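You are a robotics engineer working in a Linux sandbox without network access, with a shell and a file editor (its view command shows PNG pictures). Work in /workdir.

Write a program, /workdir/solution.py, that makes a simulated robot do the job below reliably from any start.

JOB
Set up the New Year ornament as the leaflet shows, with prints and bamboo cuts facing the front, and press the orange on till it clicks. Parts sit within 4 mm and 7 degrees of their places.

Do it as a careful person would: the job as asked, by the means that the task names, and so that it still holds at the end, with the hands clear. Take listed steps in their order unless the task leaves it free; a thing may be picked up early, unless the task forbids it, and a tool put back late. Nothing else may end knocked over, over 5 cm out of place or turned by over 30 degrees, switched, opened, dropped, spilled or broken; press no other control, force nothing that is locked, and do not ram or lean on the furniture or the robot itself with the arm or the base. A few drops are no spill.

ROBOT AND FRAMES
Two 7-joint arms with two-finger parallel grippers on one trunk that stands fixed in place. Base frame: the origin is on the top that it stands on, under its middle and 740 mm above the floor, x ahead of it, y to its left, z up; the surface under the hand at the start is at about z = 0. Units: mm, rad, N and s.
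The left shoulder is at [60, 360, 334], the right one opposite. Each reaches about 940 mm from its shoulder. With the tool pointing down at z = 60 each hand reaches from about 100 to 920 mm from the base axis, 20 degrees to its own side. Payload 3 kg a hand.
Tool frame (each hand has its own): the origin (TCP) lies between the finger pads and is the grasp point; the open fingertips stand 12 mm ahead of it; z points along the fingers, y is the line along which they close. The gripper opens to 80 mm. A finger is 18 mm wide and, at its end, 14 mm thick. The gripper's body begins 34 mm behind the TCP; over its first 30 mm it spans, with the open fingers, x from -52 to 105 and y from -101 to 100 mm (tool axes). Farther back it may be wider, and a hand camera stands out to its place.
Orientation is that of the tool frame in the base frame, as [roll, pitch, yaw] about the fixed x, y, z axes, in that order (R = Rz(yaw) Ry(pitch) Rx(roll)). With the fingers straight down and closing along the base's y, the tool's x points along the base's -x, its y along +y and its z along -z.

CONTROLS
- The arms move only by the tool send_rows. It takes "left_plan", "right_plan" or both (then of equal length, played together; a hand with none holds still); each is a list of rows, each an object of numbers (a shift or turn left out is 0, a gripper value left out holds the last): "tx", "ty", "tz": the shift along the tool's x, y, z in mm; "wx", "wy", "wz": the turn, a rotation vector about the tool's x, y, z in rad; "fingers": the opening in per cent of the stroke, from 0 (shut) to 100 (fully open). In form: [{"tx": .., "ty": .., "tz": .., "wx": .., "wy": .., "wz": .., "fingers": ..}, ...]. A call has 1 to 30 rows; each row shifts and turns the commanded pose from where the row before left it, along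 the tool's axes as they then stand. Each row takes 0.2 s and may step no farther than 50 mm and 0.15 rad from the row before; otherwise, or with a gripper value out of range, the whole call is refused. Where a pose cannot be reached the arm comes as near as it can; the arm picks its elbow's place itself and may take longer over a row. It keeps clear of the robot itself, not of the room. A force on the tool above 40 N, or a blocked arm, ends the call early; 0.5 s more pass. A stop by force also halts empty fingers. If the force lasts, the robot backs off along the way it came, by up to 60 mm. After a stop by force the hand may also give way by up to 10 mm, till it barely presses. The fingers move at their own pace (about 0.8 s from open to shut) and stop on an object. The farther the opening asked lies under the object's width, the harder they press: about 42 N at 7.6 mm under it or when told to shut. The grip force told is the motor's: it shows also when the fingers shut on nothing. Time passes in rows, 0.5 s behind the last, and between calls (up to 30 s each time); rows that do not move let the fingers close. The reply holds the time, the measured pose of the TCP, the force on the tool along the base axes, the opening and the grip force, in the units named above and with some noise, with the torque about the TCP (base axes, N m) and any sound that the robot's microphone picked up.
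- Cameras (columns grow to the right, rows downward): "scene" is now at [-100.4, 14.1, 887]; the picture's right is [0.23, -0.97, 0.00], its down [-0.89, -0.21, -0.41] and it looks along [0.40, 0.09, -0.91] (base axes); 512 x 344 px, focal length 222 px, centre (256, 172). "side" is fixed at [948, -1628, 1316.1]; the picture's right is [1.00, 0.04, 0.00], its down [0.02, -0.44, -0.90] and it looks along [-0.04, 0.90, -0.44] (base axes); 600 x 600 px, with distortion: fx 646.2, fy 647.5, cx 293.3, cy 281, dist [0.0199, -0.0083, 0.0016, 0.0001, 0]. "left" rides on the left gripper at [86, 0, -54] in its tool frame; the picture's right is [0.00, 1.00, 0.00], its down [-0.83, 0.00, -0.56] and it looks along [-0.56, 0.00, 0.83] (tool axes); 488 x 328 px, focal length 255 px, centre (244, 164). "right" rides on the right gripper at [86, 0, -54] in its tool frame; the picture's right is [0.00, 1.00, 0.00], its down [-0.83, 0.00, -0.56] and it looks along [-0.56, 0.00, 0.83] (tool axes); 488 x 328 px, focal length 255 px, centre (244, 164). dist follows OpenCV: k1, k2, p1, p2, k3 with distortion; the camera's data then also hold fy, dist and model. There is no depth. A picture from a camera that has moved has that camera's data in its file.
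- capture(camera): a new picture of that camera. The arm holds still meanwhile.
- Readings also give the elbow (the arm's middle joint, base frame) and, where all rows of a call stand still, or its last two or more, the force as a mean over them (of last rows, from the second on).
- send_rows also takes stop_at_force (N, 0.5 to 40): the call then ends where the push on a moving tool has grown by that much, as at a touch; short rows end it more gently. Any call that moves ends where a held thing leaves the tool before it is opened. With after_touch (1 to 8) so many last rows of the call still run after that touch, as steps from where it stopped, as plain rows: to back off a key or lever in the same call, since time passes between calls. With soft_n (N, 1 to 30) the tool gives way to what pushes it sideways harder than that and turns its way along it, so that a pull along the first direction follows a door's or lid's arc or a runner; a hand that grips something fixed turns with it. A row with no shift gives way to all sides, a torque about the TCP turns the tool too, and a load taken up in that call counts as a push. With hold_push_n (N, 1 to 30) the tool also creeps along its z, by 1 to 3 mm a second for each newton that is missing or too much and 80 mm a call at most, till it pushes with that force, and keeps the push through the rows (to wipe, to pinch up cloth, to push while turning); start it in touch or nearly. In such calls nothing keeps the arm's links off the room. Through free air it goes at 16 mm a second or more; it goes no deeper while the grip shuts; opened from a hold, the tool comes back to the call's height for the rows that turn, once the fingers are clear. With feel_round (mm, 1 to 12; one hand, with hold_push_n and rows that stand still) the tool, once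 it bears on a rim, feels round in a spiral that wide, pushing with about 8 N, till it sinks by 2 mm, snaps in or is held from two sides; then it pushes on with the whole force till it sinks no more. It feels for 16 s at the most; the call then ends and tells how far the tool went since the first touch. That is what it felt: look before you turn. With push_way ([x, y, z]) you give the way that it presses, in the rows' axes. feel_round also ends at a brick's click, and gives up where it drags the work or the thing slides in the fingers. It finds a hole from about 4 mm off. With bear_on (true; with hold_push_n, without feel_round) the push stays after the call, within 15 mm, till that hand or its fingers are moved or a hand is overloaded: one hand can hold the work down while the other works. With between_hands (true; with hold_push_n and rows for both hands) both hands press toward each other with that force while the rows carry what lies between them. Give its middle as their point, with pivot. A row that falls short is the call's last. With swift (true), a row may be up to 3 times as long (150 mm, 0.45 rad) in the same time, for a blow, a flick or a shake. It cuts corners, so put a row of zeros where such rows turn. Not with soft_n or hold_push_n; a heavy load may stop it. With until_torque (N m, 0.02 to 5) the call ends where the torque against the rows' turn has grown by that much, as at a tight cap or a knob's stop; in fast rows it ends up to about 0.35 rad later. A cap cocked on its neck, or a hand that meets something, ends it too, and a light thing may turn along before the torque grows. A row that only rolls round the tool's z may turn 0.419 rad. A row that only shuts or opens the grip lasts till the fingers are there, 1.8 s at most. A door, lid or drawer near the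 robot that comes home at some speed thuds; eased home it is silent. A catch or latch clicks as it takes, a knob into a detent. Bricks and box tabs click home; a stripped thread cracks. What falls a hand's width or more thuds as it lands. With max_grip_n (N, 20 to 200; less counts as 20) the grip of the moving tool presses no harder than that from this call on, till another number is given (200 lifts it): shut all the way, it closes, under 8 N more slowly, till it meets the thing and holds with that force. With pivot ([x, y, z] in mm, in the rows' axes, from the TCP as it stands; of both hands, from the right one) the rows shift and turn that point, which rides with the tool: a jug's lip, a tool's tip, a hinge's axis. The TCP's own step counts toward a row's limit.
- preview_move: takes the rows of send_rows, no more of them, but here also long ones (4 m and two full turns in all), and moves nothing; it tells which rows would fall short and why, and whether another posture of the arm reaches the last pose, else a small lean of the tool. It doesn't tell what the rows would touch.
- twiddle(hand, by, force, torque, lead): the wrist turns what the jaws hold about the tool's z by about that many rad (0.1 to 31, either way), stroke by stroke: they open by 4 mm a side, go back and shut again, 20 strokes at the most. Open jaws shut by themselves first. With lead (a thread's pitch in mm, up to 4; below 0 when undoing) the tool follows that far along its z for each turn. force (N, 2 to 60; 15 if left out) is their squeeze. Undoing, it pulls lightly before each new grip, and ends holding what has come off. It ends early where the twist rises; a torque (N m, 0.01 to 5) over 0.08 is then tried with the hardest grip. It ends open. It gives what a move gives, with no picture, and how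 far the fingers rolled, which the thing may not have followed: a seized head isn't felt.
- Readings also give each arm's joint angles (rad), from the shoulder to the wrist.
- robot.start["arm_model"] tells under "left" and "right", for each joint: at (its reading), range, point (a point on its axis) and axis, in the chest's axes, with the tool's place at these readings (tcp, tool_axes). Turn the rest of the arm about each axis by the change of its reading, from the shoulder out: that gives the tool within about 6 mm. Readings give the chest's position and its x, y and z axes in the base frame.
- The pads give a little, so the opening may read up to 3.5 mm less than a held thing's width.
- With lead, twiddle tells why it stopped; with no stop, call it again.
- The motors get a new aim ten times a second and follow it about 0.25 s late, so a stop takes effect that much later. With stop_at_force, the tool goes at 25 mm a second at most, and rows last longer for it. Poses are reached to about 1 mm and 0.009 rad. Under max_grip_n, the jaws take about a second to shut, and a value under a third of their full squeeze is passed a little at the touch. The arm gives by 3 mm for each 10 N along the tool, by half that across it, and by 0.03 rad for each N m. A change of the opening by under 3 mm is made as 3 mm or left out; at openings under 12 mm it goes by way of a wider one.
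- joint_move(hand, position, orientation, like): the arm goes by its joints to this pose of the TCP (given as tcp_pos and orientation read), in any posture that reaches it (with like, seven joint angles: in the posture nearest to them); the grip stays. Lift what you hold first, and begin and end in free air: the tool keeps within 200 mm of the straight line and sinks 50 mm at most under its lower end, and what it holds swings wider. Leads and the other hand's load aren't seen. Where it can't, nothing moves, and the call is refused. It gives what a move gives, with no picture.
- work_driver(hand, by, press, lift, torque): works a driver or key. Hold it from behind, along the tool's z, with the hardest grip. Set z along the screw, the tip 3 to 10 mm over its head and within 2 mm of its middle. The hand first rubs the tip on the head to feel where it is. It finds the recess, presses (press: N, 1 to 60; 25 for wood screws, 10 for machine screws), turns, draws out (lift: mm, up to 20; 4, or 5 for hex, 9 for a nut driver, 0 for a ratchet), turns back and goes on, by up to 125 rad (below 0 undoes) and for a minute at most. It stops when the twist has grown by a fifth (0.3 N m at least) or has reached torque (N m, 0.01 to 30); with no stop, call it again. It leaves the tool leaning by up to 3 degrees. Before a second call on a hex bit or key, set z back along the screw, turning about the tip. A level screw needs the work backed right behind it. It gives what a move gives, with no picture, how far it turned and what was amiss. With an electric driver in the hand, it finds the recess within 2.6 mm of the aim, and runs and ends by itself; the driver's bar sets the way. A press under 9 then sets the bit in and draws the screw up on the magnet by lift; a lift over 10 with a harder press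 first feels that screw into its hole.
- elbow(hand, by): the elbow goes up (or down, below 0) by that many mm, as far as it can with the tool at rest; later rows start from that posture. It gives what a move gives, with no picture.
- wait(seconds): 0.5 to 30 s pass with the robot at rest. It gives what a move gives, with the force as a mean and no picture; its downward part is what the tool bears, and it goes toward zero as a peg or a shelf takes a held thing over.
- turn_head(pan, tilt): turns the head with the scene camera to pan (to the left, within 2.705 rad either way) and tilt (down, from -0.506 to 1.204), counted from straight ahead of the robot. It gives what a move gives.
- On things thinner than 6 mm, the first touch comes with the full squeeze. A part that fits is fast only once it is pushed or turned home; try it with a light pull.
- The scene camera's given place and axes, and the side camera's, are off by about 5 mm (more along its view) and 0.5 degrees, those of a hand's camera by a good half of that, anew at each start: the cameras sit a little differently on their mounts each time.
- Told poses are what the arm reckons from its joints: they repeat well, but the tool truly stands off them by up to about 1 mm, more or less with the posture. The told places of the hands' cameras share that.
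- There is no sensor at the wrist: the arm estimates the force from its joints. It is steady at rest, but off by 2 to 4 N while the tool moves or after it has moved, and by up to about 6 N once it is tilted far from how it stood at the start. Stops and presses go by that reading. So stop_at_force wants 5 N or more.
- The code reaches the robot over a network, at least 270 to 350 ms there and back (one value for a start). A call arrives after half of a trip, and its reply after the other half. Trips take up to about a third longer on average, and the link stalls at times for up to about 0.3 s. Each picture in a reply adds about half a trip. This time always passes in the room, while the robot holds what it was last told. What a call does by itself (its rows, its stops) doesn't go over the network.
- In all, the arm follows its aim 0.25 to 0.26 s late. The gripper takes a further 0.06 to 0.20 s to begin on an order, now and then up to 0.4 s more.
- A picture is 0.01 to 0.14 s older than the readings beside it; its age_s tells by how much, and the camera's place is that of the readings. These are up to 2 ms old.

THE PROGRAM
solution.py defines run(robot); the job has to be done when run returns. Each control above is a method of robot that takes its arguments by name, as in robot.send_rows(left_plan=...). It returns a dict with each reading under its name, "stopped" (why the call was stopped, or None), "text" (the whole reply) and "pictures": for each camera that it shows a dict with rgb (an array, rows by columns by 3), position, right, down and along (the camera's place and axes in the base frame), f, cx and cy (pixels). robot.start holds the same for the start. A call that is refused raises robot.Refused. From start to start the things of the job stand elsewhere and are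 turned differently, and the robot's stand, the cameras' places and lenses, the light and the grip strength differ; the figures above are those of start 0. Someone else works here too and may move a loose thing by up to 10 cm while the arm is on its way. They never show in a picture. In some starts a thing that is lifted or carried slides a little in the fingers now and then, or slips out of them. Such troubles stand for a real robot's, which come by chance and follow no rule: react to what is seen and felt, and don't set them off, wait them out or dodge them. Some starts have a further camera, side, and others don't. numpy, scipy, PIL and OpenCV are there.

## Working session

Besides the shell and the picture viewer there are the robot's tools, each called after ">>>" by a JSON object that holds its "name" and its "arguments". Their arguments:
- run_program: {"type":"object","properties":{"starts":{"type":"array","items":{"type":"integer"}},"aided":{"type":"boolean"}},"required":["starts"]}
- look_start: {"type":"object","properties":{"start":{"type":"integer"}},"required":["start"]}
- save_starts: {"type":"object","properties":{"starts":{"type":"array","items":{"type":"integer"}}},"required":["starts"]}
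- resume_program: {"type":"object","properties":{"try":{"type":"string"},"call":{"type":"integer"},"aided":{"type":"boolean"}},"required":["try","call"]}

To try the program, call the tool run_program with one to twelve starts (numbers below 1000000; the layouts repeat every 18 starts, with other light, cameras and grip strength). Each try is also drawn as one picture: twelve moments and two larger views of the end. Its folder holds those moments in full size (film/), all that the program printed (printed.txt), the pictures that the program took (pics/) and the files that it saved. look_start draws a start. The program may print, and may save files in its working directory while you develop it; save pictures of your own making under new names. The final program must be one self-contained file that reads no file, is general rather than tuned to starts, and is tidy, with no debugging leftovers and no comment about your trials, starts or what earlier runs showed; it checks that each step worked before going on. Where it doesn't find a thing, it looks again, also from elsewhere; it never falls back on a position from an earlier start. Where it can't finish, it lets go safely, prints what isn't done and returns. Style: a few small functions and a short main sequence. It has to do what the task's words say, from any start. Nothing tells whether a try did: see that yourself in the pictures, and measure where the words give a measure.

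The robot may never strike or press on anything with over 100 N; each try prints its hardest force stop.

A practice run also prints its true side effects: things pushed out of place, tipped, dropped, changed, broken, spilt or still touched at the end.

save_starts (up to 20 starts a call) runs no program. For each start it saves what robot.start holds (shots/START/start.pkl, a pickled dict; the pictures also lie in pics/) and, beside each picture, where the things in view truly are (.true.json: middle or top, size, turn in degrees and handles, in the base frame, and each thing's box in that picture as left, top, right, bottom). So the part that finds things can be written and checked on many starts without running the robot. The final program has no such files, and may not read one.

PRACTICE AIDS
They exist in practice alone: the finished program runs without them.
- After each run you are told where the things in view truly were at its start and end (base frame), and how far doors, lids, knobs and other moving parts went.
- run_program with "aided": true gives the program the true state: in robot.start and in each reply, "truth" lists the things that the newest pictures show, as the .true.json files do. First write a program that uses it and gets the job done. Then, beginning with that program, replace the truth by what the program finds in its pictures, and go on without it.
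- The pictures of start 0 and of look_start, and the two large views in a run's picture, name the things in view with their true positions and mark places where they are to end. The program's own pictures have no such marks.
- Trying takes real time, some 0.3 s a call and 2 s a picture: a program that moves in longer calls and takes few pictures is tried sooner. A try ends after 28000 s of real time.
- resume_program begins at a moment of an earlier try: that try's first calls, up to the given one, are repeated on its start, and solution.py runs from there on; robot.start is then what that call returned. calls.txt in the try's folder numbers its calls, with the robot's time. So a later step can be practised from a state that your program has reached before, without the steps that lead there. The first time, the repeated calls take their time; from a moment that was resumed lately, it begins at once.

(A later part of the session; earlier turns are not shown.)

```bash
cd /workdir && cat src/e_arm.py src/f_motion.py
```

```text
# ---------------------------------------------------------------- the arms' geometry

def balls(radius, centres):
    return np.c_[centres, np.broadcast_to(radius, len(centres))]


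def carried(T, spheres):
    """The balls (x, y, z, radius) as carried by each pose."""
    centres = apply(T, spheres[:, :3])
    return np.concatenate([centres, np.broadcast_to(spheres[:, 3:], centres.shape[:-1] + (1,))], -1)


def gap(some, others):
    """Least distance between two sets of balls."""
    between = norm(some[..., :, None, :3] - others[..., None, :, :3])
    return (between - some[..., :, None, 3] - others[..., None, :, 3]).min((-1, -2))


ROUGH_HAND = np.vstack([balls(42, grid([0], [-75, -38, 0, 38, 75], [-68])),
                        balls(24, grid([0], [-45, -15, 15, 45], [-12])),
                        balls(28, [[90, 0, -65], [50, 0, -80], [-38, 0, -62]]),
                        balls(50, [[0, 0, -130], [0, 45, -130]])])
HAND_BODY = np.vstack([balls(12, grid([-12, 12], np.linspace(-95, 95, 15), [-42])),
                       balls(27, grid([0], np.linspace(-84, 82, 10), [-62])),
                       balls(33, grid([0], np.linspace(-78, 76, 7), [-88])),
                       balls(13, grid([-43], [-9, 9], [-53, -71])),
                       balls(14, grid([82, 99], [-6, 6], [-57, -73])),
                       balls(12, [[40, 0, -87], [55, 0, -81], [70, 0, -76]]),
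                       balls(48, [[0, 0, -130], [0, 0, -165]]), balls(34, [[0, 62, -132]])])
FINGER = np.vstack([balls(4.5, grid([-4.7, 0, 4.7], np.linspace(inner, outer, 2 + (outer > 14)), [z]))
                    for z, inner, outer in ((7.7, 4.5, 9.5), (2, 4.5, 10.5), (-4, 5.5, 13), (-10, 9, 16),
                                            (-16, 11, 19), (-23, 10, 22), (-30, 7, 22))])


def finger_balls(tools, openings):
    return np.concatenate([carried(tools @ flat(yaw=yaw) @ flat(y=openings / 2), FINGER) for yaw in (0, np.pi)], -2)


def swing(axis, u, v):
    """The angle about the axis that takes u towards v."""
    return np.arctan2(dot(np.cross(u, v), axis), dot(u, v) - dot(u, axis) * dot(v, axis))


def swing_twice(a, b, u, v, branch):
    """The angles about two square axes that take u to v, turning about b first."""
    middle = (dot(v, a)[..., None] * a + dot(u, b)[..., None] * b
              + (branch * np.sqrt(dot(u, u) - dot(v, a) ** 2 - dot(u, b) ** 2))[..., None] * np.cross(a, b))
    return swing(a, middle, v), swing(b, u, middle)


class Linkage:
    """The joints of one arm, with balls for its links."""

    def __init__(self, start, side):
        model = start['arm_model'][side]
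        chest = frame(np.transpose(start['chest axes']), start['chest position'])
        self.at, (self.low, self.high) = np.array(model['at']), np.transpose(model['range'])
        self.whim = np.zeros(7)  # a liking for some postures, drawn anew so that a second try goes another way
        self.points, self.axes = apply(chest, np.array(model['point'])), unit(model['axis'] @ chest[:3, :3].T)
        self.tool_at = chest @ frame(Rotation.from_matrix(np.transpose(model['tool_axes'])).as_matrix(), model['tcp'])
        (shoulder, _, upper, elbow, wrist, _, flange), a = self.points, self.axes
        back, up = a[4] * np.sign(a[4] @ (elbow - wrist)), -self.tool_at[:3, 2]
        inward = -a[5] * np.sign(shoulder[1])
        self.link_balls = [
            (0, balls(66, [shoulder + 60 * a[1], shoulder - 60 * a[1]])),
            (1, balls(62, np.linspace(shoulder, upper, 5)[1:4])),
            (2, balls(66, [elbow + 50 * a[3], elbow - 50 * a[3]])),
            (4, balls(60, [wrist + 340 * back, wrist + 280 * back, wrist + 220 * back])),
            (4, balls([42, 42, 55], [wrist + k * back + j * inward for k, j in ((150, 60), (80, 85), (0, 70))])),
            (5, balls(54, [wrist, flange + 75 * up, flange + 140 * up]))]

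    def turn(self, joint, by):
        axes = spin(self.axes[joint], by)
        return frame(axes, self.points[joint] - axes @ self.points[joint])

    def forward(self, q):
        """The tool's pose and the links' balls for joint angles."""
        links = list(itertools.accumulate((self.turn(j, q[..., j] - self.at[j]) for j in range(7)), np.matmul))
        return links[6] @ self.tool_at, np.concatenate([carried(links[j], b) for j, b in self.link_balls], -2)

    @np.errstate(invalid='ignore')
    def postures(self, tools):
        """A fan of joint angles for each tool pose; NaN where one is out of range."""
        (shoulder, _, _, elbow, wrist, _, _), a = self.points, self.axes
        d7 = np.linspace(self.low[6] + 0.1, self.high[6] - 0.1, 48)[:, None, None] - self.at[6]
        G = (tools @ inv(self.tool_at))[..., None, None, None, :, :] @ self.turn(6, -d7)
        u, v, span = wrist - elbow, shoulder - elbow, apply(inv(G), shoulder) - wrist
        d4 = swing(a[3], u, v) - np.arccos((u @ u + v @ v - dot(span, span)) / (2 * norm(u) * norm(v)))
        both = np.array([1, -1])
        d5, d6 = swing_twice(a[4], a[5], span, apply(self.turn(3, -d4), shoulder) - wrist, both[:, None])
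        R = G[..., :3, :3] @ spin(a[5], -d6) @ spin(a[4], -d5) @ spin(a[3], -d4)
        d1, d2 = swing_twice(a[0], a[1], a[2], R @ a[2], both)
        d3 = swing(a[2], a[3], spin(a[1], -d2) @ spin(a[0], -d1) @ R @ a[3])
        q = np.stack(np.broadcast_arrays(d1, d2, d3, d4, d5, d6, d7), -1) + self.at
        q = ((q - self.low) % (2 * np.pi) + self.low).reshape(tools.shape[:-2] + (-1, 7))
        q[~((q > self.low + 0.05) & (q < self.high - 0.05)).all(-1)] = np.nan
        return q

    def strain(self, q):
        """How awkward a posture is."""
        room = np.minimum(q - self.low, self.high - q)
        return np.exp(-room / 0.2).sum(-1) * 2 + q ** 2 @ [0.03, 0, 0.12, 0, 0.06, 0, 0] + (q - self.at) @ self.whim
# ---------------------------------------------------------------- moving

FREE_AIR = 90  # the arms travel above this, over any loose part wherever it may be
ABOVE_ALL = 280  # and above this while the tall things are not yet found
MARGIN = 18
PARKED = np.array([-1.5, -0.4, 0, 1.9, 0, 1.5, -0.8])
JOINT_WEIGHTS = np.array([1, 1, 0.8, 1, 0.6, 0.6, 0.3])
MAST = [drum(58, 0, 60), block(96, 32, 0, 110, flat(-20)), drum(40, 0, 680, pose((-10, 0, 100), (0, -0.19, 0))),
        drum(110, 740, 980, flat(-120))]


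class Arm(Linkage):
    """An arm's readings, its camera, and what it holds."""

    def __init__(self, start, side):
        super().__init__(start, side)
        self.side, self.slip, self.load, self.span = side, Node(), None, 0
        self.refused, self.balked = collections.deque(maxlen=6), collections.deque(maxlen=6)  # postures
        self.note(start)
        picture = start['pictures'][side]
        axes = Rotation.from_matrix(np.transpose([picture[k] for k in ('right', 'down', 'along')])).as_matrix()
        self.mount = Node(inv(self.tool) @ frame(axes, picture['position']))
        self.aim, self.gain = self.tool, np.ones(3, np.float32)
        base = flat(*self.points[0, :2])
        self.base = [drum(104, 0, 180, base), drum(85, 0, 280, base), block(110, 110, 0, 80, base @ flat(-70), 60)]

    def note(self, reply):
        """Takes up the readings. `tool` is where the joints put the tool, `stance` where the pictures do."""
        def read(name):
            return np.array(reply[f'{self.side}_{name}'])
        self.tool = frame(Rotation.from_euler('xyz', read('orientation')).as_matrix(), read('tcp_pos'))
        self.q, self.width, self.force = read('joint angles'), float(read('gripper_width')), read('wrist_force')
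        self.stance = self.slip.parent = Node(self.tool)

    def reckoned(self, tool):
        """The reading at which the tool will truly have this pose, going by the last fit."""
        return self.tool @ inv(self.stance.T) @ tool

    def dazzled(self):
        """Whether its camera is so bright that pale things no longer show."""
        return self.gain.max() > 1.45

    def balking(self, q):
        """The dislike for postures with the wrist beside the arm's own base, or where the arm has fallen short."""
        def wrist(q):
            return self.forward(q)[1][..., 13, :2]
        return (np.exp(np.minimum(240 - norm(wrist(q) - self.points[0, :2]), 60) / 20)
                + sum(8 * np.exp(-(norm(wrist(q) - wrist(p)) / 60) ** 2) for p in self.balked))

    def rough_hand(self):
        return np.vstack([ROUGH_HAND, carried(self.load.T, bulk(self.load))]) if self.load else ROUGH_HAND

    def rough_balls(self, q):
        tool, links = self.forward(q)
        return np.concatenate([links, carried(tool, self.rough_hand())], -2)


def bulk(thing):
    """A few balls that cover a thing."""
    return balls(8, np.unique((np.vstack([thing.shape.corners, thing.shape.dots[:40]]) / 12).round(), axis=0) * 12)


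class Cell:
    """The robot and the things known to stand around it."""

    def __init__(self, robot):
        self.robot, self.things, self.board, self.holder, self.leaflet = robot, [], None, None, None
        self.floor, self.heard = ABOVE_ALL, ''
        self.table = ConvexHull(grid((-40, 800), (-740, 740))).equations
        self.arms = [Arm(robot.start, side) for side in ('left', 'right')]
        self.body = MAST + self.arms[0].base + self.arms[1].base  # with the berth that the robot gives itself

    def other(self, arm):
        return self.arms[arm is self.arms[0]]

    def call(self, control, **arguments):
        """Uses a control, and notices when a held thing has slipped out. Gives why it was stopped, if it was."""
        try:
            reply = getattr(self.robot, control)(**arguments)
        except self.robot.Refused as refusal:
            raise NoWay(f'{control} was refused: {refusal}') from None
        self.heard += str(reply.get('heard', ''))
        for arm in self.arms:
            arm.note(reply)
        for arm in self.arms:
            if arm.load and (arm.width < 0.35 * arm.span or 'left the tool' in str(reply['stopped'])):
                thing, arm.load = arm.load, None
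                thing.attach(None, flat(*arm.tool[:2, 3]))
                for each in self.arms:
                    each.aim = each.tool
                raise Lost(thing)
        return reply['stopped']

    def blocks(self, without=()):
        left_out = [*without, *(arm.load for arm in self.arms)]
        return [b for thing in self.things if thing not in left_out for b in thing.blocks()]

    def shoot(self, *arms):
        """Pictures from these hands, once they have come to rest."""
        self.call('wait', seconds=0.5)
        spheres = [part for a in self.arms
                   for part in (a.forward(a.q)[1], carried(a.tool, HAND_BODY), finger_balls(a.tool, a.width))]
        spheres += [balls(80, np.linspace(a.points[0] * [1, 1, 0], a.points[0], 5)) for a in self.arms]
        spheres = np.vstack([*spheres, balls(60, [[0, 0, 20], [0, 0, 90]])])
        shots = [Shot(arm, self.robot.capture(camera=arm.side)['pictures'][arm.side], spheres, self.table) for arm in arms]
        for shot in shots:
            shot.balance()
        return shots

    def slide(self, arm, tool, step=40, **options):
        """Moves the tool in a straight line. Gives why it was stopped, if it was."""
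        start, way = arm.aim, twist(inv(arm.aim) @ tool).reshape(2, 3)
        count, rows = int(max(norm(way) / (step, 0.1))) + 1, []
        for k in range(1, count + 1):
            row = twist(inv(arm.aim) @ start @ pose(*way * k / count))
            row = np.r_[row[:3].round(1), row[3:].round(3)]
            arm.aim = arm.aim @ pose(row[:3], row[3:])
            rows.append(dict(zip(('tx', 'ty', 'tz', 'wx', 'wy', 'wz'), row.tolist())))
        for k in range(0, count, 30):
            if stopped := self.call('send_rows', **{f'{arm.side}_plan': rows[k:k + 30]}, **options):
                arm.aim = start @ pose(*way * (apply(inv(start), arm.tool[:3, 3]) @ way[0]) / (way[0] @ way[0] + 1e-3))
                break
        if (apart(arm.aim, arm.tool) > (2.5, 0.03)).any():
            arm.aim = arm.tool
        return stopped

    def reach(self, arm, tool, step=40, suspect=None, **options):
        """Slides to a pose that nothing should keep the hand from. If something does, the suspect is looked for."""
        for _ in range(2):
            if stopped := self.slide(arm, tool, step, **options):
                break
            if (apart(tool, arm.tool) < (2.5, 0.03)).all():
                return
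        if stopped and 'blocked' not in stopped:
            raise Lost(suspect) if suspect else Trouble(f'the {arm.side} hand was {stopped}')
        arm.balked.append(arm.q)
        raise NoWay(f'the {arm.side} hand fell short')

    def grip(self, arm, opening, **options):
        self.call('send_rows', **{f'{arm.side}_plan': [{'fingers': min(opening / 0.8, 100)}]}, **options)

    def room(self, arm, q, others=None):
        """How much more than the margins each posture keeps from everything; below 0 it is too near."""
        spheres, other = arm.rough_balls(q), self.other(arm)
        others = other.rough_balls(other.q) if others is None else others
        return np.minimum.reduce([clearance(spheres[..., 5:, :], self.blocks(), self.floor) - MARGIN,
                                  self.robot_room(spheres, others), *[150 * norm(q - p) - 30 for p in arm.refused]])

    def robot_room(self, spheres, others):
        """How far an arm's balls keep from the robot's body, the other arm's balls and the arm's own links."""
        return np.minimum.reduce([clearance(spheres[..., 5:, :], self.body, -np.inf), gap(spheres, others) - 24,
                                  gap(spheres[..., :5, :], spheres[..., 12:, :]) - 26,
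                                  gap(spheres[..., 5:10, :], spheres[..., 16:, :]) - 8])

    def straying(self, arm, q):
        """How far each posture takes the load from where it is best carried: low, and over the table's open part."""
        if not arm.load:
            return 0 * q[..., 0]
        spot = apply(arm.forward(q)[0] @ arm.load.T, arm.load.shape.middle)
        under = balls(40, spot * [1, 1, 0] + 30 * Z)[:, None]
        return np.maximum.reduce([spot[:, 2] - 270, (spot[:, :2] @ self.table[:, :2].T + self.table[:, 2]).max(1) + 90,
                                  -clearance(under, self.leaflet.blocks() + self.body, -np.inf, 0)])

    def advance(self, arm, a, b, stray):
        """How far the straight way from posture a to b is clear. From a tight spot it only must not get tighter."""
        along = np.linspace(a, b, int(norm((b - a) * JOINT_WEIGHTS) / 0.035) + 2)
        room = self.room(arm, along)
        blocked = np.flatnonzero((room < min(room[0] - 0.5, -3)) | (self.straying(arm, along) > stray))
        return along[max(blocked[0] - 4, 0)] if len(blocked) else b

    def route(self, arm, goal):
        """Postures from here to the goal, with a clear straight way between each two.

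        Ways grow from both ends till they meet. The longer that takes, the farther the load may stray."""
        trees, target, least = ([[arm.q]], [[goal]]), goal, self.straying(arm, np.array([arm.q, goal])).max()
        for turn in range(900):
            stray = least + 15 + turn ** 2 / 300
            for tree in trees[::(-1) ** turn]:
                way = tree[norm((np.array([way[-1] for way in tree]) - target) * JOINT_WEIGHTS).argmin()]
                end = self.advance(arm, way[-1], target, stray)
                tree.append(way + [end])
                met, target = end is target, end
            if met:
                return self.shorten(arm, trees[0][-1] + trees[1][-1][-2::-1], stray)
            target = tree[DICE.integers(len(tree))][-1] + DICE.normal(0, min(0.1 + turn / 60, 0.6), 7)
            target = np.clip(target, arm.low + 0.15, arm.high - 0.15)
        raise NoWay(f'the {arm.side} arm has no clear way')

    def shorten(self, arm, way, stray):
        """Leaves out the postures that a way can do without."""
        for k in range(len(way) - 1, 0, -1):
            if k == 1 or self.advance(arm, way[0], way[k], stray) is way[k]:
                return way[:1] + self.shorten(arm, way[k:], stray)
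        return way

    def hop(self, arm, q, halvings=2):
        """One move by the joints. Where the robot refuses it, it is made in halves, and at last by rows."""
        tool = arm.forward(q)[0]
        try:
            stopped = self.call('joint_move', hand=arm.side, position=tool[:3, 3].tolist(), like=q.tolist(),
                                orientation=Rotation.from_matrix(tool[:3, :3]).as_euler('xyz').tolist())
        except NoWay:
            if halvings:
                self.hop(arm, (arm.q + q) / 2, halvings - 1)
                return self.hop(arm, q, halvings - 1)
            stopped = self.slide(arm, tool)
            if not stopped and abs((arm.q - q) * JOINT_WEIGHTS).max() > 0.25:
                arm.refused.append(q)
                raise
        arm.aim = arm.tool if stopped or (apart(tool, arm.tool) > (2.5, 0.03)).any() else tool
        if stopped:
            raise Trouble(f'the {arm.side} arm was {stopped}')

    def travel(self, arm, goal):
        """Takes the arm through free air to these joint angles, in short moves."""
        if abs(goal - arm.q).max() < 0.03:
            return
        way = self.route(arm, goal)
        for a, b in zip(way, way[1:]):
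            for q in np.linspace(a, b, int(abs((b - a) * JOINT_WEIGHTS).max() / 0.7) + 2)[1:]:
                self.hop(arm, q)

    def rise(self, arm):
        """Lifts the hand straight up into free air, gently at first."""
        height = min(headroom(self, arm.aim[None], arm.rough_hand())[0], 250)
        top = flat(z=height) @ arm.aim
        if height > 30:
            self.reach(arm, flat(z=25) @ arm.aim, step=7)
        if height > 0:
            self.reach(arm, top)

    def park(self, arm):
        if abs(arm.q - PARKED).max() > 0.3:
            self.travel(arm, PARKED)

    def make_way(self, arm):
        """Parks the other arm. Where this one is in its way, it leaves first."""
        try:
            self.park(self.other(arm))
        except NoWay:
            self.park(arm)
            self.park(self.other(arm))

    def aim_camera(self, arms, spot, distances, tilts, dislike, subjects=(), others=None):
        """Takes one of the hands to where its camera has a free view of the spot. Gives that arm, or None."""
        heading, tilt, distance = grid(np.arange(0, 360, 20) * DEG, np.multiply(tilts, DEG), distances).T
        looking_down = frame([Y, X, -Z], np.outer(distance, Z))
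        cameras = flat(*spot, heading) @ frame(spin(Y, -tilt), np.zeros(3)) @ looking_down
        towards = unit(cameras[:, :3, 3] - spot)
        sight = np.stack([balls(8, spot + towards * s) for s in np.linspace(45, min(distances) - 40, 16)], 1)
        hidden = clearance(sight, self.blocks(subjects) + MAST, -np.inf) < 0
        if others is not None:
            hidden |= gap(sight, others[others[:, 3] > 8]) < -8
        wish, options = 4 * hidden + distance / 200 + dislike(towards), []
        for arm in arms:
            Q = arm.postures(cameras @ inv(arm.mount.T))
            cost = np.nan_to_num(arm.strain(Q) / 2 + norm((Q - arm.q) * JOINT_WEIGHTS) / 6, nan=np.inf) + wish[:, None]
            best = np.argsort(cost, 1)[:, :12:4]
            Q, cost = np.take_along_axis(Q, best[..., None], 1), np.take_along_axis(cost, best, 1)
            Q, cost = Q[cost < np.inf], cost[cost < np.inf] + 10 * arm.dazzled()
            if len(Q):
                rooms = self.room(arm, Q, self.other(arm).rough_balls(PARKED) if others is None else others)
                options += [(c + 3 * np.exp(-room / 10), arm, q) for c, q, room in zip(cost, Q, rooms) if room > 3]
        for _, arm, q in sorted(options, key=lambda option: option[0])[:12:3]:
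            try:
                if others is None:
                    self.make_way(arm)
                self.travel(arm, q)
                return arm
            except NoWay as trouble:
                print(f'Trying another view, as {trouble}.')
        return None

    def look(self, spot, distances, tilts, dislike, arms=None, subjects=()):
        """A list with a picture of the spot, or without where no hand gets there."""
        arm = self.aim_camera(arms or self.arms, np.array(spot, float), distances, tilts, dislike, subjects)
        return self.shoot(arm) if arm else []


def headroom(cell, tools, hand):
    """How far each tool has to go up till the hand (balls) is in free air."""
    spheres = carried(tools, hand)
    least = np.maximum(cell.floor + MARGIN + 4 - (spheres[..., 2] - spheres[..., 3]).min(-1), 0)
    height, blocks = np.full(len(tools), np.inf), cell.blocks()
    for more in range(0, 220, 20):
        low = np.flatnonzero(height == np.inf)
        free = low[clearance(spheres[low] + np.outer(least[low] + more, [0, 0, 1, 0])[:, None], blocks) > MARGIN + 3]
        height[free] = least[free] + more
    return height
```

```bash
cd /workdir && cat src/h_grasp.py src/i_job.py
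```

```text
# ---------------------------------------------------------------- choosing a grasp

DOWN = np.diag([-1.0, 1.0, -1.0, 1.0])
SPARE_TO_TAKE, SPARE_TO_LEAVE = (9, 14, 22), (7, 11)  # by how much the jaws may stand wider than the part
HEIGHTS = flat(z=np.array([0, 7, 15, 25, 40, 60, 90, 130])[:, None])
SIGHT = balls(2, np.linspace((80, 0, -49), (30, 0, -12), 14))  # from a hand's camera towards its fingers


@functools.cache
def grasps(kind, lying):
    """Tool poses in a thing's frame, widths, dislikes, and families: grasps that only its symmetry tells apart.

    A thing that lies is best taken so that the hand can set it upright; if need be, with the very tips or by its ends."""
    jaws = [(flat(*point, heading * DEG), width, dislike, (k, heading % (kind.period or 1)))
            for k, (point, width, headings, dislike) in enumerate(kind.holds) for heading in headings]
    jaws += [(flat(*kind.shape.middle) @ UPRIGHT @ flat(yaw=heading * DEG), 2 * kind.shape.middle[2], 90, (-1, heading))
             for heading in ACROSS if lying and kind in (FOOT, TUB, BARREL)]
    rows = [(T @ pose(turn=(0, pitch * DEG, 0)) @ DOWN @ flat(z=-back), width,
             dislike + back ** 2 / 16 + lying * T[2, 2] * max(abs(pitch - 10) - 40, 0) / 2, (*family, pitch, back))
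            for T, width, dislike, family in jaws for pitch in range(-170, 190, 10) for back in range(0, 1 + 16 * lying, 4)]
    holds, widths, dislikes, families = map(np.array, zip(*rows))
    return holds, widths, dislikes, np.unique(families, axis=0, return_inverse=True)[1].ravel()


def hand_room(tools, widths, spares, blocks):
    """For each tool pose the opening that leaves the most room on the way down to it, and that room."""
    openings = np.clip(np.add.outer(spares, widths), 14, 80)
    rooms = np.tile(clearance(carried(HEIGHTS @ tools, HAND_BODY), blocks, far=12).min(0), (len(spares), 1))
    free = rooms[0] > -2
    for room, opening in zip(rooms, openings if free.any() else ()):
        fingers = finger_balls(HEIGHTS @ tools[free], opening[free])
        room[free] = np.minimum(room[free], clearance(fingers, blocks, far=12).min(0))
    best = (rooms + openings / 100).argmax(0), np.arange(len(tools))
    return openings[best], rooms[best]


def swing_cost(a, b):
    """The dislike for carrying a part between two postures."""
    return 0.3 * dot((a - b) * JOINT_WEIGHTS, (a - b) * JOINT_WEIGHTS)


def postures_over(cell, arm, tools, lift, slack):
    """For each tool pose the best posture in free air from which to go straight down to it, and its cost."""
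    height = np.maximum(headroom(cell, tools, arm.rough_hand()), lift)
    Q = arm.postures(flat(z=np.minimum([0 * height, height, height + 30 * (not slack)], 500)) @ tools)
    cost = arm.strain(Q).max(0) + norm(Q[2] - Q[0]) / 2 + bool(arm.load) * swing_cost(arm.q, Q[1])
    cost = np.nan_to_num(cost, nan=np.inf)
    few = np.argsort(cost, 1)[:, slice(30) if slack else slice(0, 21, 3)]
    Q, cost = np.nan_to_num(np.take_along_axis(Q[:2], few[None, ..., None], 2)), np.take_along_axis(cost, few, 1)
    low, parked = arm.rough_balls(Q[0]), cell.other(arm).rough_balls(PARKED)
    room = np.minimum.reduce([clearance(low[..., 5:16, :], cell.blocks(), 40) - 10, cell.robot_room(low, parked),
                              cell.room(arm, Q[1], parked)])
    cost = np.where(room > -slack, cost + 3 * np.exp(-np.maximum(room, -slack) / 10) + arm.balking(Q[0]), np.inf)
    best = np.arange(len(tools)), cost.argmin(1)
    return Q[1][best], cost[best]


class Approaches:
    """Ways for the hands to come down to each of some tool poses, with their openings, postures and costs.

    They come from at least `lift` higher up; `slack` eases the arms' margins."""

    def __init__(self, cell, arms, tools, widths, spares, blocks, lift=0, slack=0):
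        tilt = np.arccos(np.clip(-tools[:, 2, 2], -1, 1))
        steep, room, self.opening = tilt < 65 * DEG, np.full(len(tools), -np.inf), np.zeros(len(tools))
        if steep.any():
            self.opening[steep], room[steep] = hand_room(tools[steep], widths[steep], spares, blocks)
        free = room > (-0.7 if arms[0].load else 0.8)
        self.q, self.cost = np.zeros((len(arms), len(tools), 7)), np.full((len(arms), len(tools)), np.inf)
        for k, arm in enumerate(arms if free.any() else ()):
            self.q[k, free], cost = postures_over(cell, arm, tools[free], lift, slack)
            blind = clearance(carried(HEIGHTS[1] @ tools[free], SIGHT), blocks) < 0
            cost += 4 * blind + 6 * arm.dazzled()
            self.cost[k, free] = cost + 8 * np.exp(-room[free] / 3) + 2 * tilt[free] ** 2


def blocks_with(cell, thing, T):
    """What is in the way once the thing stands at this pose."""
    return cell.blocks([thing]) + Thing(thing.kind, T).blocks()


def ways_to_take(cell, thing, slack=0):
    """Where nothing else will do, the hand goes as near to the robot's body as the robot lets it."""
    holds, widths, *_ = grasps(thing.kind, not thing.standing())
    ways = Approaches(cell, cell.arms, thing.world() @ holds, widths, SPARE_TO_TAKE, cell.blocks() + MAST, slack=slack)
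    return ways if ways.cost.min() < np.inf or slack > 10 else ways_to_take(cell, thing, slack + 4)


def ways_to_leave(cell, thing, goal):
    holds, widths, *_ = grasps(thing.kind, not thing.standing())
    lift = headroom(cell, goal[None], bulk(thing)) * (thing.kind is not BOARD)
    return Approaches(cell, cell.arms, goal @ holds, widths, SPARE_TO_LEAVE, blocks_with(cell, thing, goal), lift)


class Pick:
    """The best grasp that serves both to take a thing and to set it at a goal; its cost is infinite if none does."""

    def __init__(self, cell, thing, goal=None):
        holds, widths, dislikes, family = grasps(thing.kind, not thing.standing())
        self.thing, self.taking = thing, ways_to_take(cell, thing)
        costs = self.taking.cost + dislikes
        if goal is not None:
            leaving = self.leaving = ways_to_leave(cell, thing, goal)
            for a, k in np.argwhere(costs < np.inf):
                alike = a, family == family[k]
                costs[a, k] += (leaving.cost[alike] + swing_cost(self.taking.q[a, k], leaving.q[alike])).min()
        a, k = np.unravel_index(costs.argmin(), costs.shape)
        self.arm, self.q, self.cost = cell.arms[a], self.taking.q[a, k], costs[a, k]
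        self.hold, self.width, self.opening = holds[k], widths[k], self.taking.opening[k]


def ways_to_place(cell, arm, poses):
    """Ways to set the held thing at each of these poses, which differ only in where it faces."""
    return Approaches(cell, [arm], poses @ inv(arm.load.T), np.full(len(poses), arm.span), SPARE_TO_LEAVE,
                      blocks_with(cell, arm.load, poses[0]), slack=4.5)


def plan_place(cell, arm, goal):
    """The posture over the goal and the opening to let go with. A thing that is alike all round is turned to suit."""
    thing = arm.load
    turns = flat(yaw=np.arange(0, 360, thing.kind.period or 10) * DEG)
    ways = ways_to_place(cell, arm, goal @ turns)
    cost = ways.cost[0]
    if cost.min() == np.inf:
        raise NoWay(f'the hand has no room to set the {thing.name} there')
    thing.T = thing.T @ inv(turns[cost.argmin()])
    return ways.q[0, cost.argmin()], ways.opening[cost.argmin()]


def free_spots(cell):
    """Roomy spots on the table, the best first, each as poses that face all ways."""
    spots = grid(range(200, 601, 40), range(-520, 521, 40), [0])
    room = clearance(balls(0, spots + 12 * Z)[:, None], cell.blocks() + cell.body, -np.inf, 130)
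    worth, fit_for_use = room - norm(spots - [380, 0, 0]) / 12, (room > 65) & on_table(cell.table + [0, 0, 70], spots)
    spots = peaks(flat(*spots[fit_for_use].T), worth[fit_for_use], 14, 90, np.pi)
    return spots[:, None] @ flat(yaw=np.arange(0, 360, 30) * DEG)


def stopover(cell, thing, *ways):
    """A pose on a free spot where the thing can be handled with a good grasp of each of these ways."""
    (holds, widths, *_), options = grasps(thing.kind, not thing.standing()), []
    for poses in free_spots(cell):
        cost = 0
        for way in ways:
            good = np.argsort(way.cost.min(0) + 99 * (holds[:, 2, 2] > -np.cos(65 * DEG)))[:16]
            there = Approaches(cell, cell.arms, (poses[:, None] @ holds[good]).reshape(-1, 4, 4),
                               np.tile(widths[good], len(poses)), SPARE_TO_TAKE, cell.blocks([thing]))
            costs = there.cost.reshape(2, len(poses), -1) + way.cost[:, None, good]
            cost = cost + (costs.min((0, 2)) if thing.kind.period else np.full(len(poses), costs.min()))
        options += [(cost.min(), poses[cost.argmin()])] * int(cost.min() < np.inf)
        if len(options) == 3:
            break
    if not options:
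        raise NoWay(f'there is no free spot for the {thing.name}')
    return min(options, key=lambda option: option[0])[1]
# ---------------------------------------------------------------- taking and setting a part

GRIP, TOUCH, BUMP = 25, 7, 12  # N
FAST, SLID = np.array([[0.3, 0.4, 0.3, DEG, 0.3 * DEG, DEG], [4, 0.4, 4, DEG, 5 * DEG, DEG]])  # play in the fingers
NUDGES = [(0, 0), (0, 0), (1.3, 0.4), (-1.3, -0.4), (-0.4, 1.3), (0.4, -1.3), (2.6, 0), (-2.6, 0)]


class Seat:
    """A part's place on its base; `depth` is how far it sinks into or onto what holds it there."""

    def __init__(self, thing, base, place, depth):
        self.thing, self.base, self.place, self.depth, self.tries = thing, base, place, depth, 0

    def goal(self):
        front = self.base if self.base.kind.period else self.base.chain()[0]
        return flat(*self.base.world()[:3, 3], yaw_of(front.world())) @ self.place

    def miss(self):
        """How far the part is beside and above its place, and by how many degrees it is tilted and turned."""
        T, period = inv(self.goal()) @ self.thing.world(), self.thing.kind.period * DEG
        turn = abs((yaw_of(T) + period / 2) % period - period / 2) if period else 0
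        return np.array([norm(T[:2, 3]), T[2, 3], np.arccos(min(T[2, 2], 1)) / DEG, turn / DEG])

    def taken(self):
        return (abs(self.miss()) < (3, 2.5, 5.5, 5)).all()

    def accept(self):
        """Takes the part as resting on its base, whatever height and slight tilt the pictures gave."""
        T = self.thing.world()
        axes = T[:3, :3] if self.thing.kind in SLOTS else spin(Z, yaw_of(T))
        self.thing.attach(self.thing.parent, frame(axes, [*T[:2, 3], self.goal()[2, 3]]))


def seize(cell, pick, force):
    """Brings the hand down to a thing, as its camera guides it, and shuts the fingers."""
    arm, thing, shots = pick.arm, pick.thing, []
    if pick.cost == np.inf:
        raise NoWay(f'no hand has room to take the {thing.name}')
    cell.make_way(arm)
    cell.travel(arm, pick.q)
    cell.grip(arm, pick.opening)
    above = apply(thing.world(), thing.shape.corners)[:, 2].max() + 25 - (thing.world() @ pick.hold)[2, 3]
    play = leeway(1, 1, 0.5, 0.5) if thing.parent else leeway(2, 3, 0.7, 0.1) if thing.standing() else leeway(2, 8, tilt=2)
    for height in (above, 0, None):
        shots += cell.shoot(arm)
        fit(shots, [thing], cell.things, {thing: play})
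        LOG('take', cell, thing, shots[-1:])
        faint = height is None or thing.kind is PLAQUE or arm.dazzled() and thing.kind in (LARGE, SMALL)
        if seen(cell, shots[-1:], thing) < (-0.1 if faint else 0.3):
            raise Lost(thing)
        if thing.parent and shifted(cell, shots, thing.chain()[0]):
            raise Lost(thing)
        if height is not None:
            cell.reach(arm, flat(z=height) @ thing.world() @ pick.hold, suspect=thing, stop_at_force=BUMP)
    cell.grip(arm, 0, max_grip_n=force)
    LOG('gripped %s %.1f of %.1f pitch %.0f cost %.0f' % (arm.side, arm.width, pick.width, np.arcsin(pick.hold[2, 0]) / DEG, pick.cost), cell, thing, [])
    if not max((pick.width - 4.5) * thing.standing(), 0.35 * pick.width) < arm.width < pick.width + 3:
        cell.grip(arm, pick.opening)
        raise Lost(thing)


def along_pads(T):
    """What the shut fingers allow of a move in the tool's frame: they centre a part and square it up."""
    shift, turn = twist(T).reshape(2, 3)
    return pose(shift * (X + Z), turn * Y)


def draw_out(cell, arm):
    """Slides the held part, just off the ground, from under whatever would be in the way of lifting it."""
    spheres = np.vstack([carried(arm.load.world(), balls(0, arm.load.shape.dots[:300])),
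                         carried(arm.tool, HAND_BODY), finger_balls(arm.tool, arm.width)])
    distance, heading = grid((0, 12, 24, 36, 50, 70), range(0, 360, 20)).T
    share, height = np.r_[0.2, 0.4, 0.6, 0.8, [1] * 16], np.r_[[2] * 4, np.arange(2, 80, 5)]
    ways = flat(np.outer(distance * np.cos(heading * DEG), share), np.outer(distance * np.sin(heading * DEG), share), height)
    pinch = np.maximum(2 - clearance(carried(ways, spheres), cell.blocks(), -np.inf, 2), 0).sum(1)
    LOG('draw out %.0f, pinch %.1f -> %.1f' % (distance[np.argmin(pinch + distance / 15)], pinch[0], pinch[np.argmin(pinch + distance / 15)]), cell, None, None)
    cell.reach(arm, flat(z=2) @ arm.aim)
    cell.slide(arm, ways[np.argmin(pinch + distance / 15), 4] @ flat(z=-2) @ arm.aim, step=4, stop_at_force=TOUCH)


def take(cell, pick):
    """Picks a part up."""
    arm, thing = pick.arm, pick.thing
    seize(cell, pick, GRIP)
    lying = not thing.standing()
    thing.T = along_pads(inv(arm.tool) @ thing.world() @ pick.hold) @ inv(pick.hold)
    thing.parent, arm.slip.T, arm.load, arm.span = arm.slip, np.eye(4), thing, min(pick.width, arm.width + 4.5)
    if lying:
        draw_out(cell, arm)
    cell.rise(arm)


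def slides(cell, shots, arm):
    """Guesses at how the load may have slid in the fingers. Some parts can roll, and no tilt shows on the orange."""
    thing, up = arm.load, arm.tool[2, :3] * (X + Z)
    tips, rolls = (0.1 if thing.kind is FRUIT else 1), (1 if thing.kind in (TRAY, BAMBOO) else 0.01)
    across, down, tilt, roll = grid(range(-10, 11), range(-8, 20), (-4, 0, 4), (-12, 0, 12)).T
    moves = frame(spin(Y, tilt * tips * DEG), np.outer(across, np.cross(Y, up)) - np.outer(down, up))
    poses = moves @ thing.T @ flat(yaw=roll * rolls * DEG)
    scores = sum(shot.edge_match(thing, cell.things, arm.slip.world() @ poses) for shot in shots)
    loose = {arm.slip: SLID * [1, 1, 1, 1, tips, 1], thing: leeway(0.01, 5 * rolls, tilt=0.01)}
    return [(T, loose) for T in (thing.T, *peaks(poses, scores, 3, 3, np.pi))]


def watch(cell, arms, seat):
    """Measures the held part against its base. The hand's own camera cannot tell how a sheet has slid."""
    shots, thing, slip = cell.shoot(*arms), seat.thing, arms[0].slip
    slip.T = np.eye(4)
    guesses = slides(cell, shots, arms[0]) if arms[1:] or thing.kind not in SHEETS else []
    best_fit(cell, shots, thing, seat.base, [(thing.T, {slip: FAST}), *guesses])
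    thing.T, slip.T = along_pads(slip.T) @ thing.T, slip.T @ inv(along_pads(slip.T))
    LOG('watch', cell, thing, shots, seat)
    return shots


def steer(arm, goal):
    """The tool pose that takes the load to the goal. A slight turn is left out, as it would be less exact."""
    now = arm.load.world()
    if apart(now, goal)[1] * max(arm.load.shape.radius, 50) < 0.7:
        return frame(arm.aim[:3, :3], arm.tool[:3, 3] + goal[:3, 3] - now[:3, 3])
    return arm.reckoned(goal @ inv(now) @ arm.stance.T)


def bring_watcher(cell, arm, seat):
    """Puts the other hand where it sees the part go in. Gives the arms whose cameras are of use."""
    thing, goal = seat.thing, seat.goal()
    lower = arm.postures(goal @ inv(thing.T))
    lower = arm.rough_balls(lower[np.nan_to_num(norm(lower - arm.q), nan=np.inf).argmin()])
    others = np.vstack([arm.rough_balls(arm.q), np.nan_to_num(lower)])
    own = unit((arm.tool @ arm.mount.T - arm.tool)[:3, 3] * [1, 1, 0])

    def dislike(towards):
        behind = towards @ goal[:3, 1]
        edge_on = np.exp(-(behind / 0.35) ** 2) * (thing.kind in SHEETS)
        return behind * (2 if thing.kind in (BAMBOO, BARREL, *SLOTS) else 0.5) + 3 * (towards @ own) ** 2 + 8 * edge_on
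    watcher = cell.aim_camera([cell.other(arm)], goal[:3, 3] + (seat.depth + 8) * Z, (200, 240, 280, 340), (40, 50, 60),
                              dislike, seat.base.chain(), others)
    return [arm, watcher] if watcher else [arm]


def hover(cell, arm, seat):
    """Carries the part to above its place. Gives the arms that watch it, and the opening to let go with."""
    cell.make_way(arm)
    cell.travel(arm, plan_place(cell, arm, seat.goal())[0])
    shots = watch(cell, [arm], seat)
    if shifted(cell, shots, seat.base.chain()[0]):
        raise Lost(seat.base.chain()[0])
    q, opening = plan_place(cell, arm, seat.goal())
    cell.travel(arm, q)
    return bring_watcher(cell, arm, seat), opening


def line_up(cell, arms, seat, height):
    """Brings the part exactly over its place, so much above what will take it."""
    for _ in range(3):
        cell.reach(arms[0], steer(arms[0], flat(z=seat.depth + height) @ seat.goal()), stop_at_force=BUMP)
        watch(cell, arms, seat)
        if (abs(seat.miss() - [0, seat.depth + height, 0, 0]) < np.array([1.3, 2, 1.5, 1.5]) * height / 4).all():
            return


def press(cell, arm):
    """Pushes down ever harder till it clicks. Gives whether it did."""
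    for push in (20, 30, 30):
        if 'snap' not in cell.heard and 'click' not in cell.heard:
            cell.call('send_rows', **{f'{arm.side}_plan': [{}] * 12}, hold_push_n=push, max_grip_n=1.4 * push,
                      push_way=(-arm.tool[2, :3]).tolist())
            arm.aim = arm.tool
            LOG('pressed %s %s z %.1f' % (arm.force, cell.heard, arm.tool[2, 3]), cell, None, None)
    return 'snap' in cell.heard or 'click' in cell.heard


def insert(cell, arms, seat):
    """Lets the part sink into its place. Where it meets a rim, it is lifted and tried again a little aside."""
    arm = arms[0]
    line_up(cell, arms, seat, 20)
    for nudge in NUDGES:
        line_up(cell, arms, seat, 4)
        tool, cell.heard = steer(arm, seat.goal() @ flat(*nudge, 0.5)), ''
        cell.reach(arm, flat(z=seat.depth + 2.5) @ tool)
        stopped = cell.slide(arm, tool, step=1.3, stop_at_force=TOUCH)
        LOG('inserted %s %s' % (bool(stopped), arm.force), cell, seat.thing, [])
        watch(cell, arms, seat)
        if seat.thing.kind is not FRUIT and seat.taken():
            return
        if seat.thing.kind is FRUIT and seat.miss()[1] < 4.5 and press(cell, arm):
            return seat.thing.attach(arm.slip, seat.goal())
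        cell.reach(arm, flat(z=max(seat.depth + 4 - seat.miss()[1], 3)) @ arm.aim, step=5)
    raise Trouble(f'the {seat.thing.name} does not go into its place')


def verify(cell, arms, seat):
    """Checks that a part stays in its place once it is let go. Only the barrel's front tells how it is turned."""
    shots, thing = cell.shoot(*arms), seat.thing
    sure = measure(cell, shots, thing) > 0.5
    if sure and thing.kind is BARREL:
        if shots := from_front(shots, thing) or from_front(front_view(cell, thing), thing):
            sure = measure(cell, shots, thing) > 0.5 and settle(shots, thing, cell.things) > 0.5
    LOG('verify', cell, thing, shots, seat)
    if not (sure and seat.taken()):
        raise Lost(thing)
    seat.accept()


def put(cell, arm, seat):
    """Sets the held part in its place and lets go."""
    arms, opening = hover(cell, arm, seat)
    insert(cell, arms, seat)
    seat.thing.attach(seat.base)
    arm.load = None
    cell.grip(arm, opening)
    cell.rise(arm)
    verify(cell, arms, seat)


def set_down(cell, arm, T):
    """Lowers the held part onto the table, lets go, and looks where it has come to rest."""
    thing = arm.load
    cell.make_way(arm)
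    q, opening = plan_place(cell, arm, T)
    cell.travel(arm, q)
    LOG('set down at %s tilt %.0f' % (T[:3, 3], np.arccos(T[2, 2]) / DEG), cell, thing, [])
    cell.reach(arm, flat(z=24) @ T @ inv(thing.T), stop_at_force=BUMP)
    cell.slide(arm, flat(z=-2) @ T @ inv(thing.T), step=1.3, stop_at_force=TOUCH)
    thing.attach(None)
    arm.load, thing.lost = None, True
    cell.grip(arm, opening)
    cell.rise(arm)
    find_again(cell, thing)
```

```bash
cd /workdir && cat src/j_main.py; cat src/a_base.py
```

```text
# ---------------------------------------------------------------- the job

def leaflet_steps(things):
    """The seats, in the order of the leaflet."""
    def the(kind, number=0):
        return [thing for thing in things if thing.kind is kind][number]
    board = the(BOARD)
    return [Seat(the(FOOT), board, flat(0, 0, 14), 7), Seat(the(SCREEN), board, flat(0, 70, 14), 18),
            Seat(the(TRAY), the(FOOT), flat(0, 0, 36.7), 7.5),
            Seat(the(LARGE), the(TRAY), flat(0, -5, 11), 11), Seat(the(FAN), the(TRAY), flat(0, 38, 11), 18),
            Seat(the(SMALL), the(LARGE), flat(0, 0, 25.7), 8),
            Seat(the(FRUIT), the(SMALL), flat(0, 0, 21.2), 8),
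            Seat(the(TUB), board, flat(-100, 18, 14), 8), Seat(the(TUB, 1), board, flat(100, 18, 14), 8),
            Seat(the(BAMBOO), the(TUB), flat(0, 0, 5), 29), Seat(the(BAMBOO, 1), the(TUB, 1), flat(0, 0, 5), 29),
            Seat(the(BARREL), board, flat(80, -50, 14), 8), Seat(the(PLAQUE), board, flat(-80, -52, 14), 12)]


def loose_parts(cell):
    """The parts that stand on the bare table."""
    return [thing for thing in cell.things if not thing.parent and thing.kind not in (BOARD, HOLDER, LEAFLET)]


def slot_seat(cell, thing):
    return Seat(thing, cell.holder, SLOTS[thing.kind], 20)


def lay_down(cell, arm):
    """Sets the held part on a free spot, as upright as the hand can. What cannot stand goes back in its slot."""
    thing, spots = arm.load, free_spots(cell)
    if thing.kind in SHEETS:
        return put(cell, arm, slot_seat(cell, thing))
    pitch, drop = grid(range(-60, 61, 5), (0, 9, 18)).T
    rests = flat(z=drop) @ thing.kind.resting(spin(Y, pitch * DEG) @ (DOWN @ thing.T)[:3, :3])
    tilt = np.arccos(np.clip(rests[:, 2, 2], -1, 1)) / DEG
    for rest, poses in itertools.product(rests[np.argsort(tilt + drop * 20 / (20 + tilt))], spots):
        costs = [ways_to_place(cell, arm, T[None]).cost.min() + DICE.uniform(0, 2) for T in poses @ rest]
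        if min(costs) < np.inf:
            return set_down(cell, arm, poses[np.argmin(costs)] @ rest)
    raise NoWay(f'there is no free spot for the {thing.name}')


def persist(cell, step, *arguments, tries=10):
    """Does a step. After a mishap the hands rise, lost things are looked for, and it is tried in another way."""
    for attempt in range(tries):
        try:
            for arm in cell.arms:
                arm.whim = DICE.normal(0, min(attempt, 3) / 4, 7) * [0.3, 1, 0.3, 1, 1, 1, 1]
                if attempt:
                    cell.rise(arm)
            for thing in cell.things:
                if thing.lost:
                    find_again(cell, thing)
            return step(cell, *arguments)
        except Trouble as trouble:
            LOG('TROUBLE %s' % trouble, cell, None, None)
            if attempt == tries - 1:
                raise
            print(f'Trying again, as {trouble}.')


def move(cell, pick, seat):
    take(cell, pick)
    put(cell, pick.arm, seat)


def set_aside(cell, thing):
    """Picks a loose part up and stands it on a free spot. Where the hands have no room for it, a neighbour goes."""
    pick = Pick(cell, thing)
    if pick.cost == np.inf:
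        return clear_around(cell, thing.world(), thing)
    take(cell, pick)
    lay_down(cell, pick.arm)


def restand(cell, thing, pick):
    """Stands a part where it can be taken in a way that also suits its seat."""
    spot = stopover(cell, thing, pick.taking, pick.leaving)
    LOG('aside to %s' % spot[:2, 3], cell, thing, [])
    pick = Pick(cell, thing, spot)
    take(cell, pick)
    set_down(cell, pick.arm, spot)


def clear_around(cell, T, thing):
    """Sets aside the loose part that stands nearest to a pose, save this one."""
    near = [part for part in loose_parts(cell) if part is not thing and apart(part.T, T)[0] < 220]
    for part in sorted(near, key=lambda part: apart(part.T, T)[0] * DICE.uniform(0.8, 1.2)):
        if Pick(cell, part).cost < np.inf:
            return set_aside(cell, part)
    thing.lost = not thing.parent
    raise NoWay(f'no hand has room for the {thing.name}')


def choose(cell, seat):
    """The best pick for a seat. Of two parts that are alike, the handier becomes the seat's."""
    thing = seat.thing
    parts = [thing] if thing.parent else [part for part in loose_parts(cell) if part.kind is thing.kind]
    for part in parts:
        if part.kind in (BAMBOO, BARREL, PLAQUE) and not part.parent:
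            study(cell, part)
    pick = min([Pick(cell, part, seat.goal()) for part in parts], key=lambda p: (p.cost, p.taking.cost.min()))
    thing.T, pick.thing.T, pick.thing = pick.thing.T, thing.T, thing
    return pick


def set_up(cell, seat):
    """Brings a part to its seat. Where no one grasp will do well, it or a neighbour is first stood elsewhere."""
    thing = seat.thing
    if thing.parent is seat.base and seat.taken():
        return seat.accept()
    for arm in cell.arms:
        if arm.load is thing and seat.tries < 2:
            seat.tries += 1
            return put(cell, arm, seat)
        if arm.load:
            lay_down(cell, arm)
    seat.tries = 0
    for turn in range(1, 11):
        detour = np.inf if thing.kind in SLOTS else 14 * turn
        if down := [part for part in loose_parts(cell) if not part.standing() and part.kind not in SHEETS]:
            set_aside(cell, down[0])
        elif (pick := choose(cell, seat)).cost < pick.taking.cost.min() + pick.leaving.cost.min() + detour:
            return move(cell, pick, seat)
        elif pick.leaving.cost.min() == np.inf:
            clear_around(cell, seat.goal(), thing)
        elif pick.taking.cost.min() == np.inf or thing.parent is cell.holder:
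            clear_around(cell, thing.world(), thing)
        elif thing.kind in SHEETS:
            move(cell, Pick(cell, thing, slot_seat(cell, thing).goal()), slot_seat(cell, thing))
        else:
            restand(cell, thing, pick)
    raise NoWay(f'no hand has room for the {thing.name}')


def cramped(cell, T, needed):
    """Whether the hands would have too few ways to set some part, were the board at this pose."""
    trial = copy.copy(cell)
    trial.things = [Thing(thing.kind, T if thing is cell.board else thing.world()) for thing in cell.things]
    seats = leaflet_steps(trial.things)
    for seat in seats:
        seat.thing.attach(seat.base, seat.goal())
    for seat in reversed(seats):
        trial.things.remove(seat.thing)
        if np.isfinite(ways_to_leave(trial, seat.thing, seat.goal()).cost).sum() < needed:
            return True
    return False


def board_shifts(cell):
    """Poses to which the board can be slid, the nearest first, each with the loose parts that are in the way."""
    board, share, options = cell.board, np.linspace(0, 1, 8), []
    rim = balls(4, np.linspace(BOARD_CORNERS, np.roll(BOARD_CORNERS, 1, 0), 16).reshape(-1, 3))
    for distance, heading, turn in grid((25, 44, 80, 110, 140), range(0, 360, 30), (0, -12, 12, -25, 25)):
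        way = flat(*np.outer(spin(Z, heading * DEG) @ X * distance, share)) @ board.T @ flat(yaw=share * turn * DEG)
        swept = carried(way, rim)
        met = [thing for thing in cell.things if thing is not board and nears(swept, thing.blocks())]
        if set(met) <= set(loose_parts(cell)) and not nears(swept, cell.body) and on_table(cell.table, swept[-1]).all():
            options.append((distance + abs(turn) / 2 + 20 * len(met), way[-1], met))
    return [option[1:] for option in sorted(options, key=lambda option: option[0])]


def nears(swept, blocks):
    """Whether moving balls come too near to the blocks, and nearer than they were at first."""
    room = clearance(swept, blocks, -np.inf)
    return room.min() < min(8, room[0])


def slide_board(cell, pick, T):
    """Slides the empty board by its boss."""
    arm, board = pick.arm, cell.board
    seize(cell, pick, 60)
    board.lost = True
    cell.slide(arm, T @ inv(board.T) @ arm.aim, step=6, stop_at_force=25)
    LOG('shift from %s %.0f to %s %.0f force %s' % (board.T[:2, 3], yaw_of(board.T) / DEG, T[:2, 3], yaw_of(T) / DEG, arm.force), cell, None, None)
    board.T = T
    cell.grip(arm, pick.opening)
    cell.rise(arm)


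def make_room(cell):
    """Where the board stands so that the hands could not fill it, slides it by as little as will do."""
    if not cramped(cell, cell.board.T, 3):
        return
    for T, met in board_shifts(cell):
        if not cramped(cell, T, 5) and (pick := Pick(cell, cell.board, T)).cost < np.inf:
            if not met:
                return slide_board(cell, pick, T)
            set_aside(cell, met[0])
            return make_room(cell)


def withdraw(cell):
    """Empties the hands and parks them."""
    for arm in cell.arms:
        cell.rise(arm)
    for arm in cell.arms:
        if arm.load:
            lay_down(cell, arm)
    for arm in cell.arms:
        cell.make_way(arm)


def run(robot):
    cell, to_do = Cell(robot), None
    try:
        persist(cell, survey, tries=3)
        to_do = leaflet_steps(cell.things)
        persist(cell, make_room, tries=5)
        while to_do:
            persist(cell, set_up, to_do[0])
            to_do.pop(0)
    except Trouble as trouble:
        print(f'Not done, as {trouble}:', ', '.join(seat.thing.name for seat in to_do) if to_do else 'all parts')
    for thing in cell.things:
        thing.lost = False
    try:
        persist(cell, withdraw, tries=4)
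    except Trouble as trouble:
        print(f'The hands are not parked, as {trouble}.')
"""Sets up the New Year ornament.

Every thing is known as a small mesh. The hands' cameras find the meshes by colour and fit them by their
edges. One hand carries a part while the other hand's camera watches it go into its place.
Lengths are in mm and angles in rad; a pose is a 4 x 4 matrix, and the front of a thing is its -y.
"""
import collections
import copy
import functools
import itertools
import operator

import cv2
import numpy as np
from scipy.spatial import ConvexHull
from scipy.spatial.transform import Rotation

DEG = np.pi / 180
X, Y, Z = np.eye(3)
DICE = np.random.default_rng(0)


class Trouble(Exception):
    """A step did not work out."""


class NoWay(Trouble):
    """An arm cannot get there."""


class Lost(Trouble):
    """A thing has to be looked for again."""

    def __init__(self, thing):
        super().__init__(f'the {thing.name} is not where it was')
        thing.lost = True


# ---------------------------------------------------------------- poses

def frame(axes, origin):
    """Poses from rotation matrices and origins."""
    T = np.zeros(np.broadcast_shapes(np.shape(axes)[:-2], np.shape(origin)[:-1]) + (4, 4))
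    T[..., :3, :3], T[..., :3, 3], T[..., 3, 3] = axes, origin, 1
    return T


def spin(axis, angle):
    """Rotation matrices about a unit axis."""
    K, angle = np.cross(np.eye(3), axis), np.asarray(angle)[..., None, None]
    return np.eye(3) + np.sin(angle) * K + (1 - np.cos(angle)) * (K @ K)


def pose(shift=(0, 0, 0), turn=(0, 0, 0)):
    return frame(Rotation.from_rotvec(turn).as_matrix(), shift)


def flat(x=0, y=0, z=0, yaw=0):
    return frame(spin(Z, yaw), np.stack(np.broadcast_arrays(x, y, z), -1))


def inv(T):
    axes = np.swapaxes(T[..., :3, :3], -1, -2)
    return frame(axes, -(axes @ T[..., :3, 3:])[..., 0])


def apply(T, points):
    """The points (or one point) as carried by each pose."""
    if np.ndim(points) == 1:
        return T[..., :3, :3] @ points + T[..., :3, 3]
    return points @ np.swapaxes(T[..., :3, :3], -1, -2) + T[..., None, :3, 3]


def twist(T):
    """Shift and rotation vector of a pose."""
    return np.r_[T[:3, 3], Rotation.from_matrix(T[:3, :3]).as_rotvec()]


def apart(A, B):
    """Distance and angle between two poses."""
    return norm(twist(inv(A) @ B).reshape(2, 3))


def yaw_of(T):
    return np.arctan2(T[1, 0] - T[0, 1], T[0, 0] + T[1, 1])


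def dot(a, b):
    return np.einsum('...k,...k->...', a, b)


def norm(v):
    return np.sqrt(dot(v, v))


def unit(v):
    return v / np.maximum(norm(v), 1e-9)[..., None]


def grid(*values):
    """All combinations of the values, a row each."""
    return np.array(list(itertools.product(*values)), float)
```

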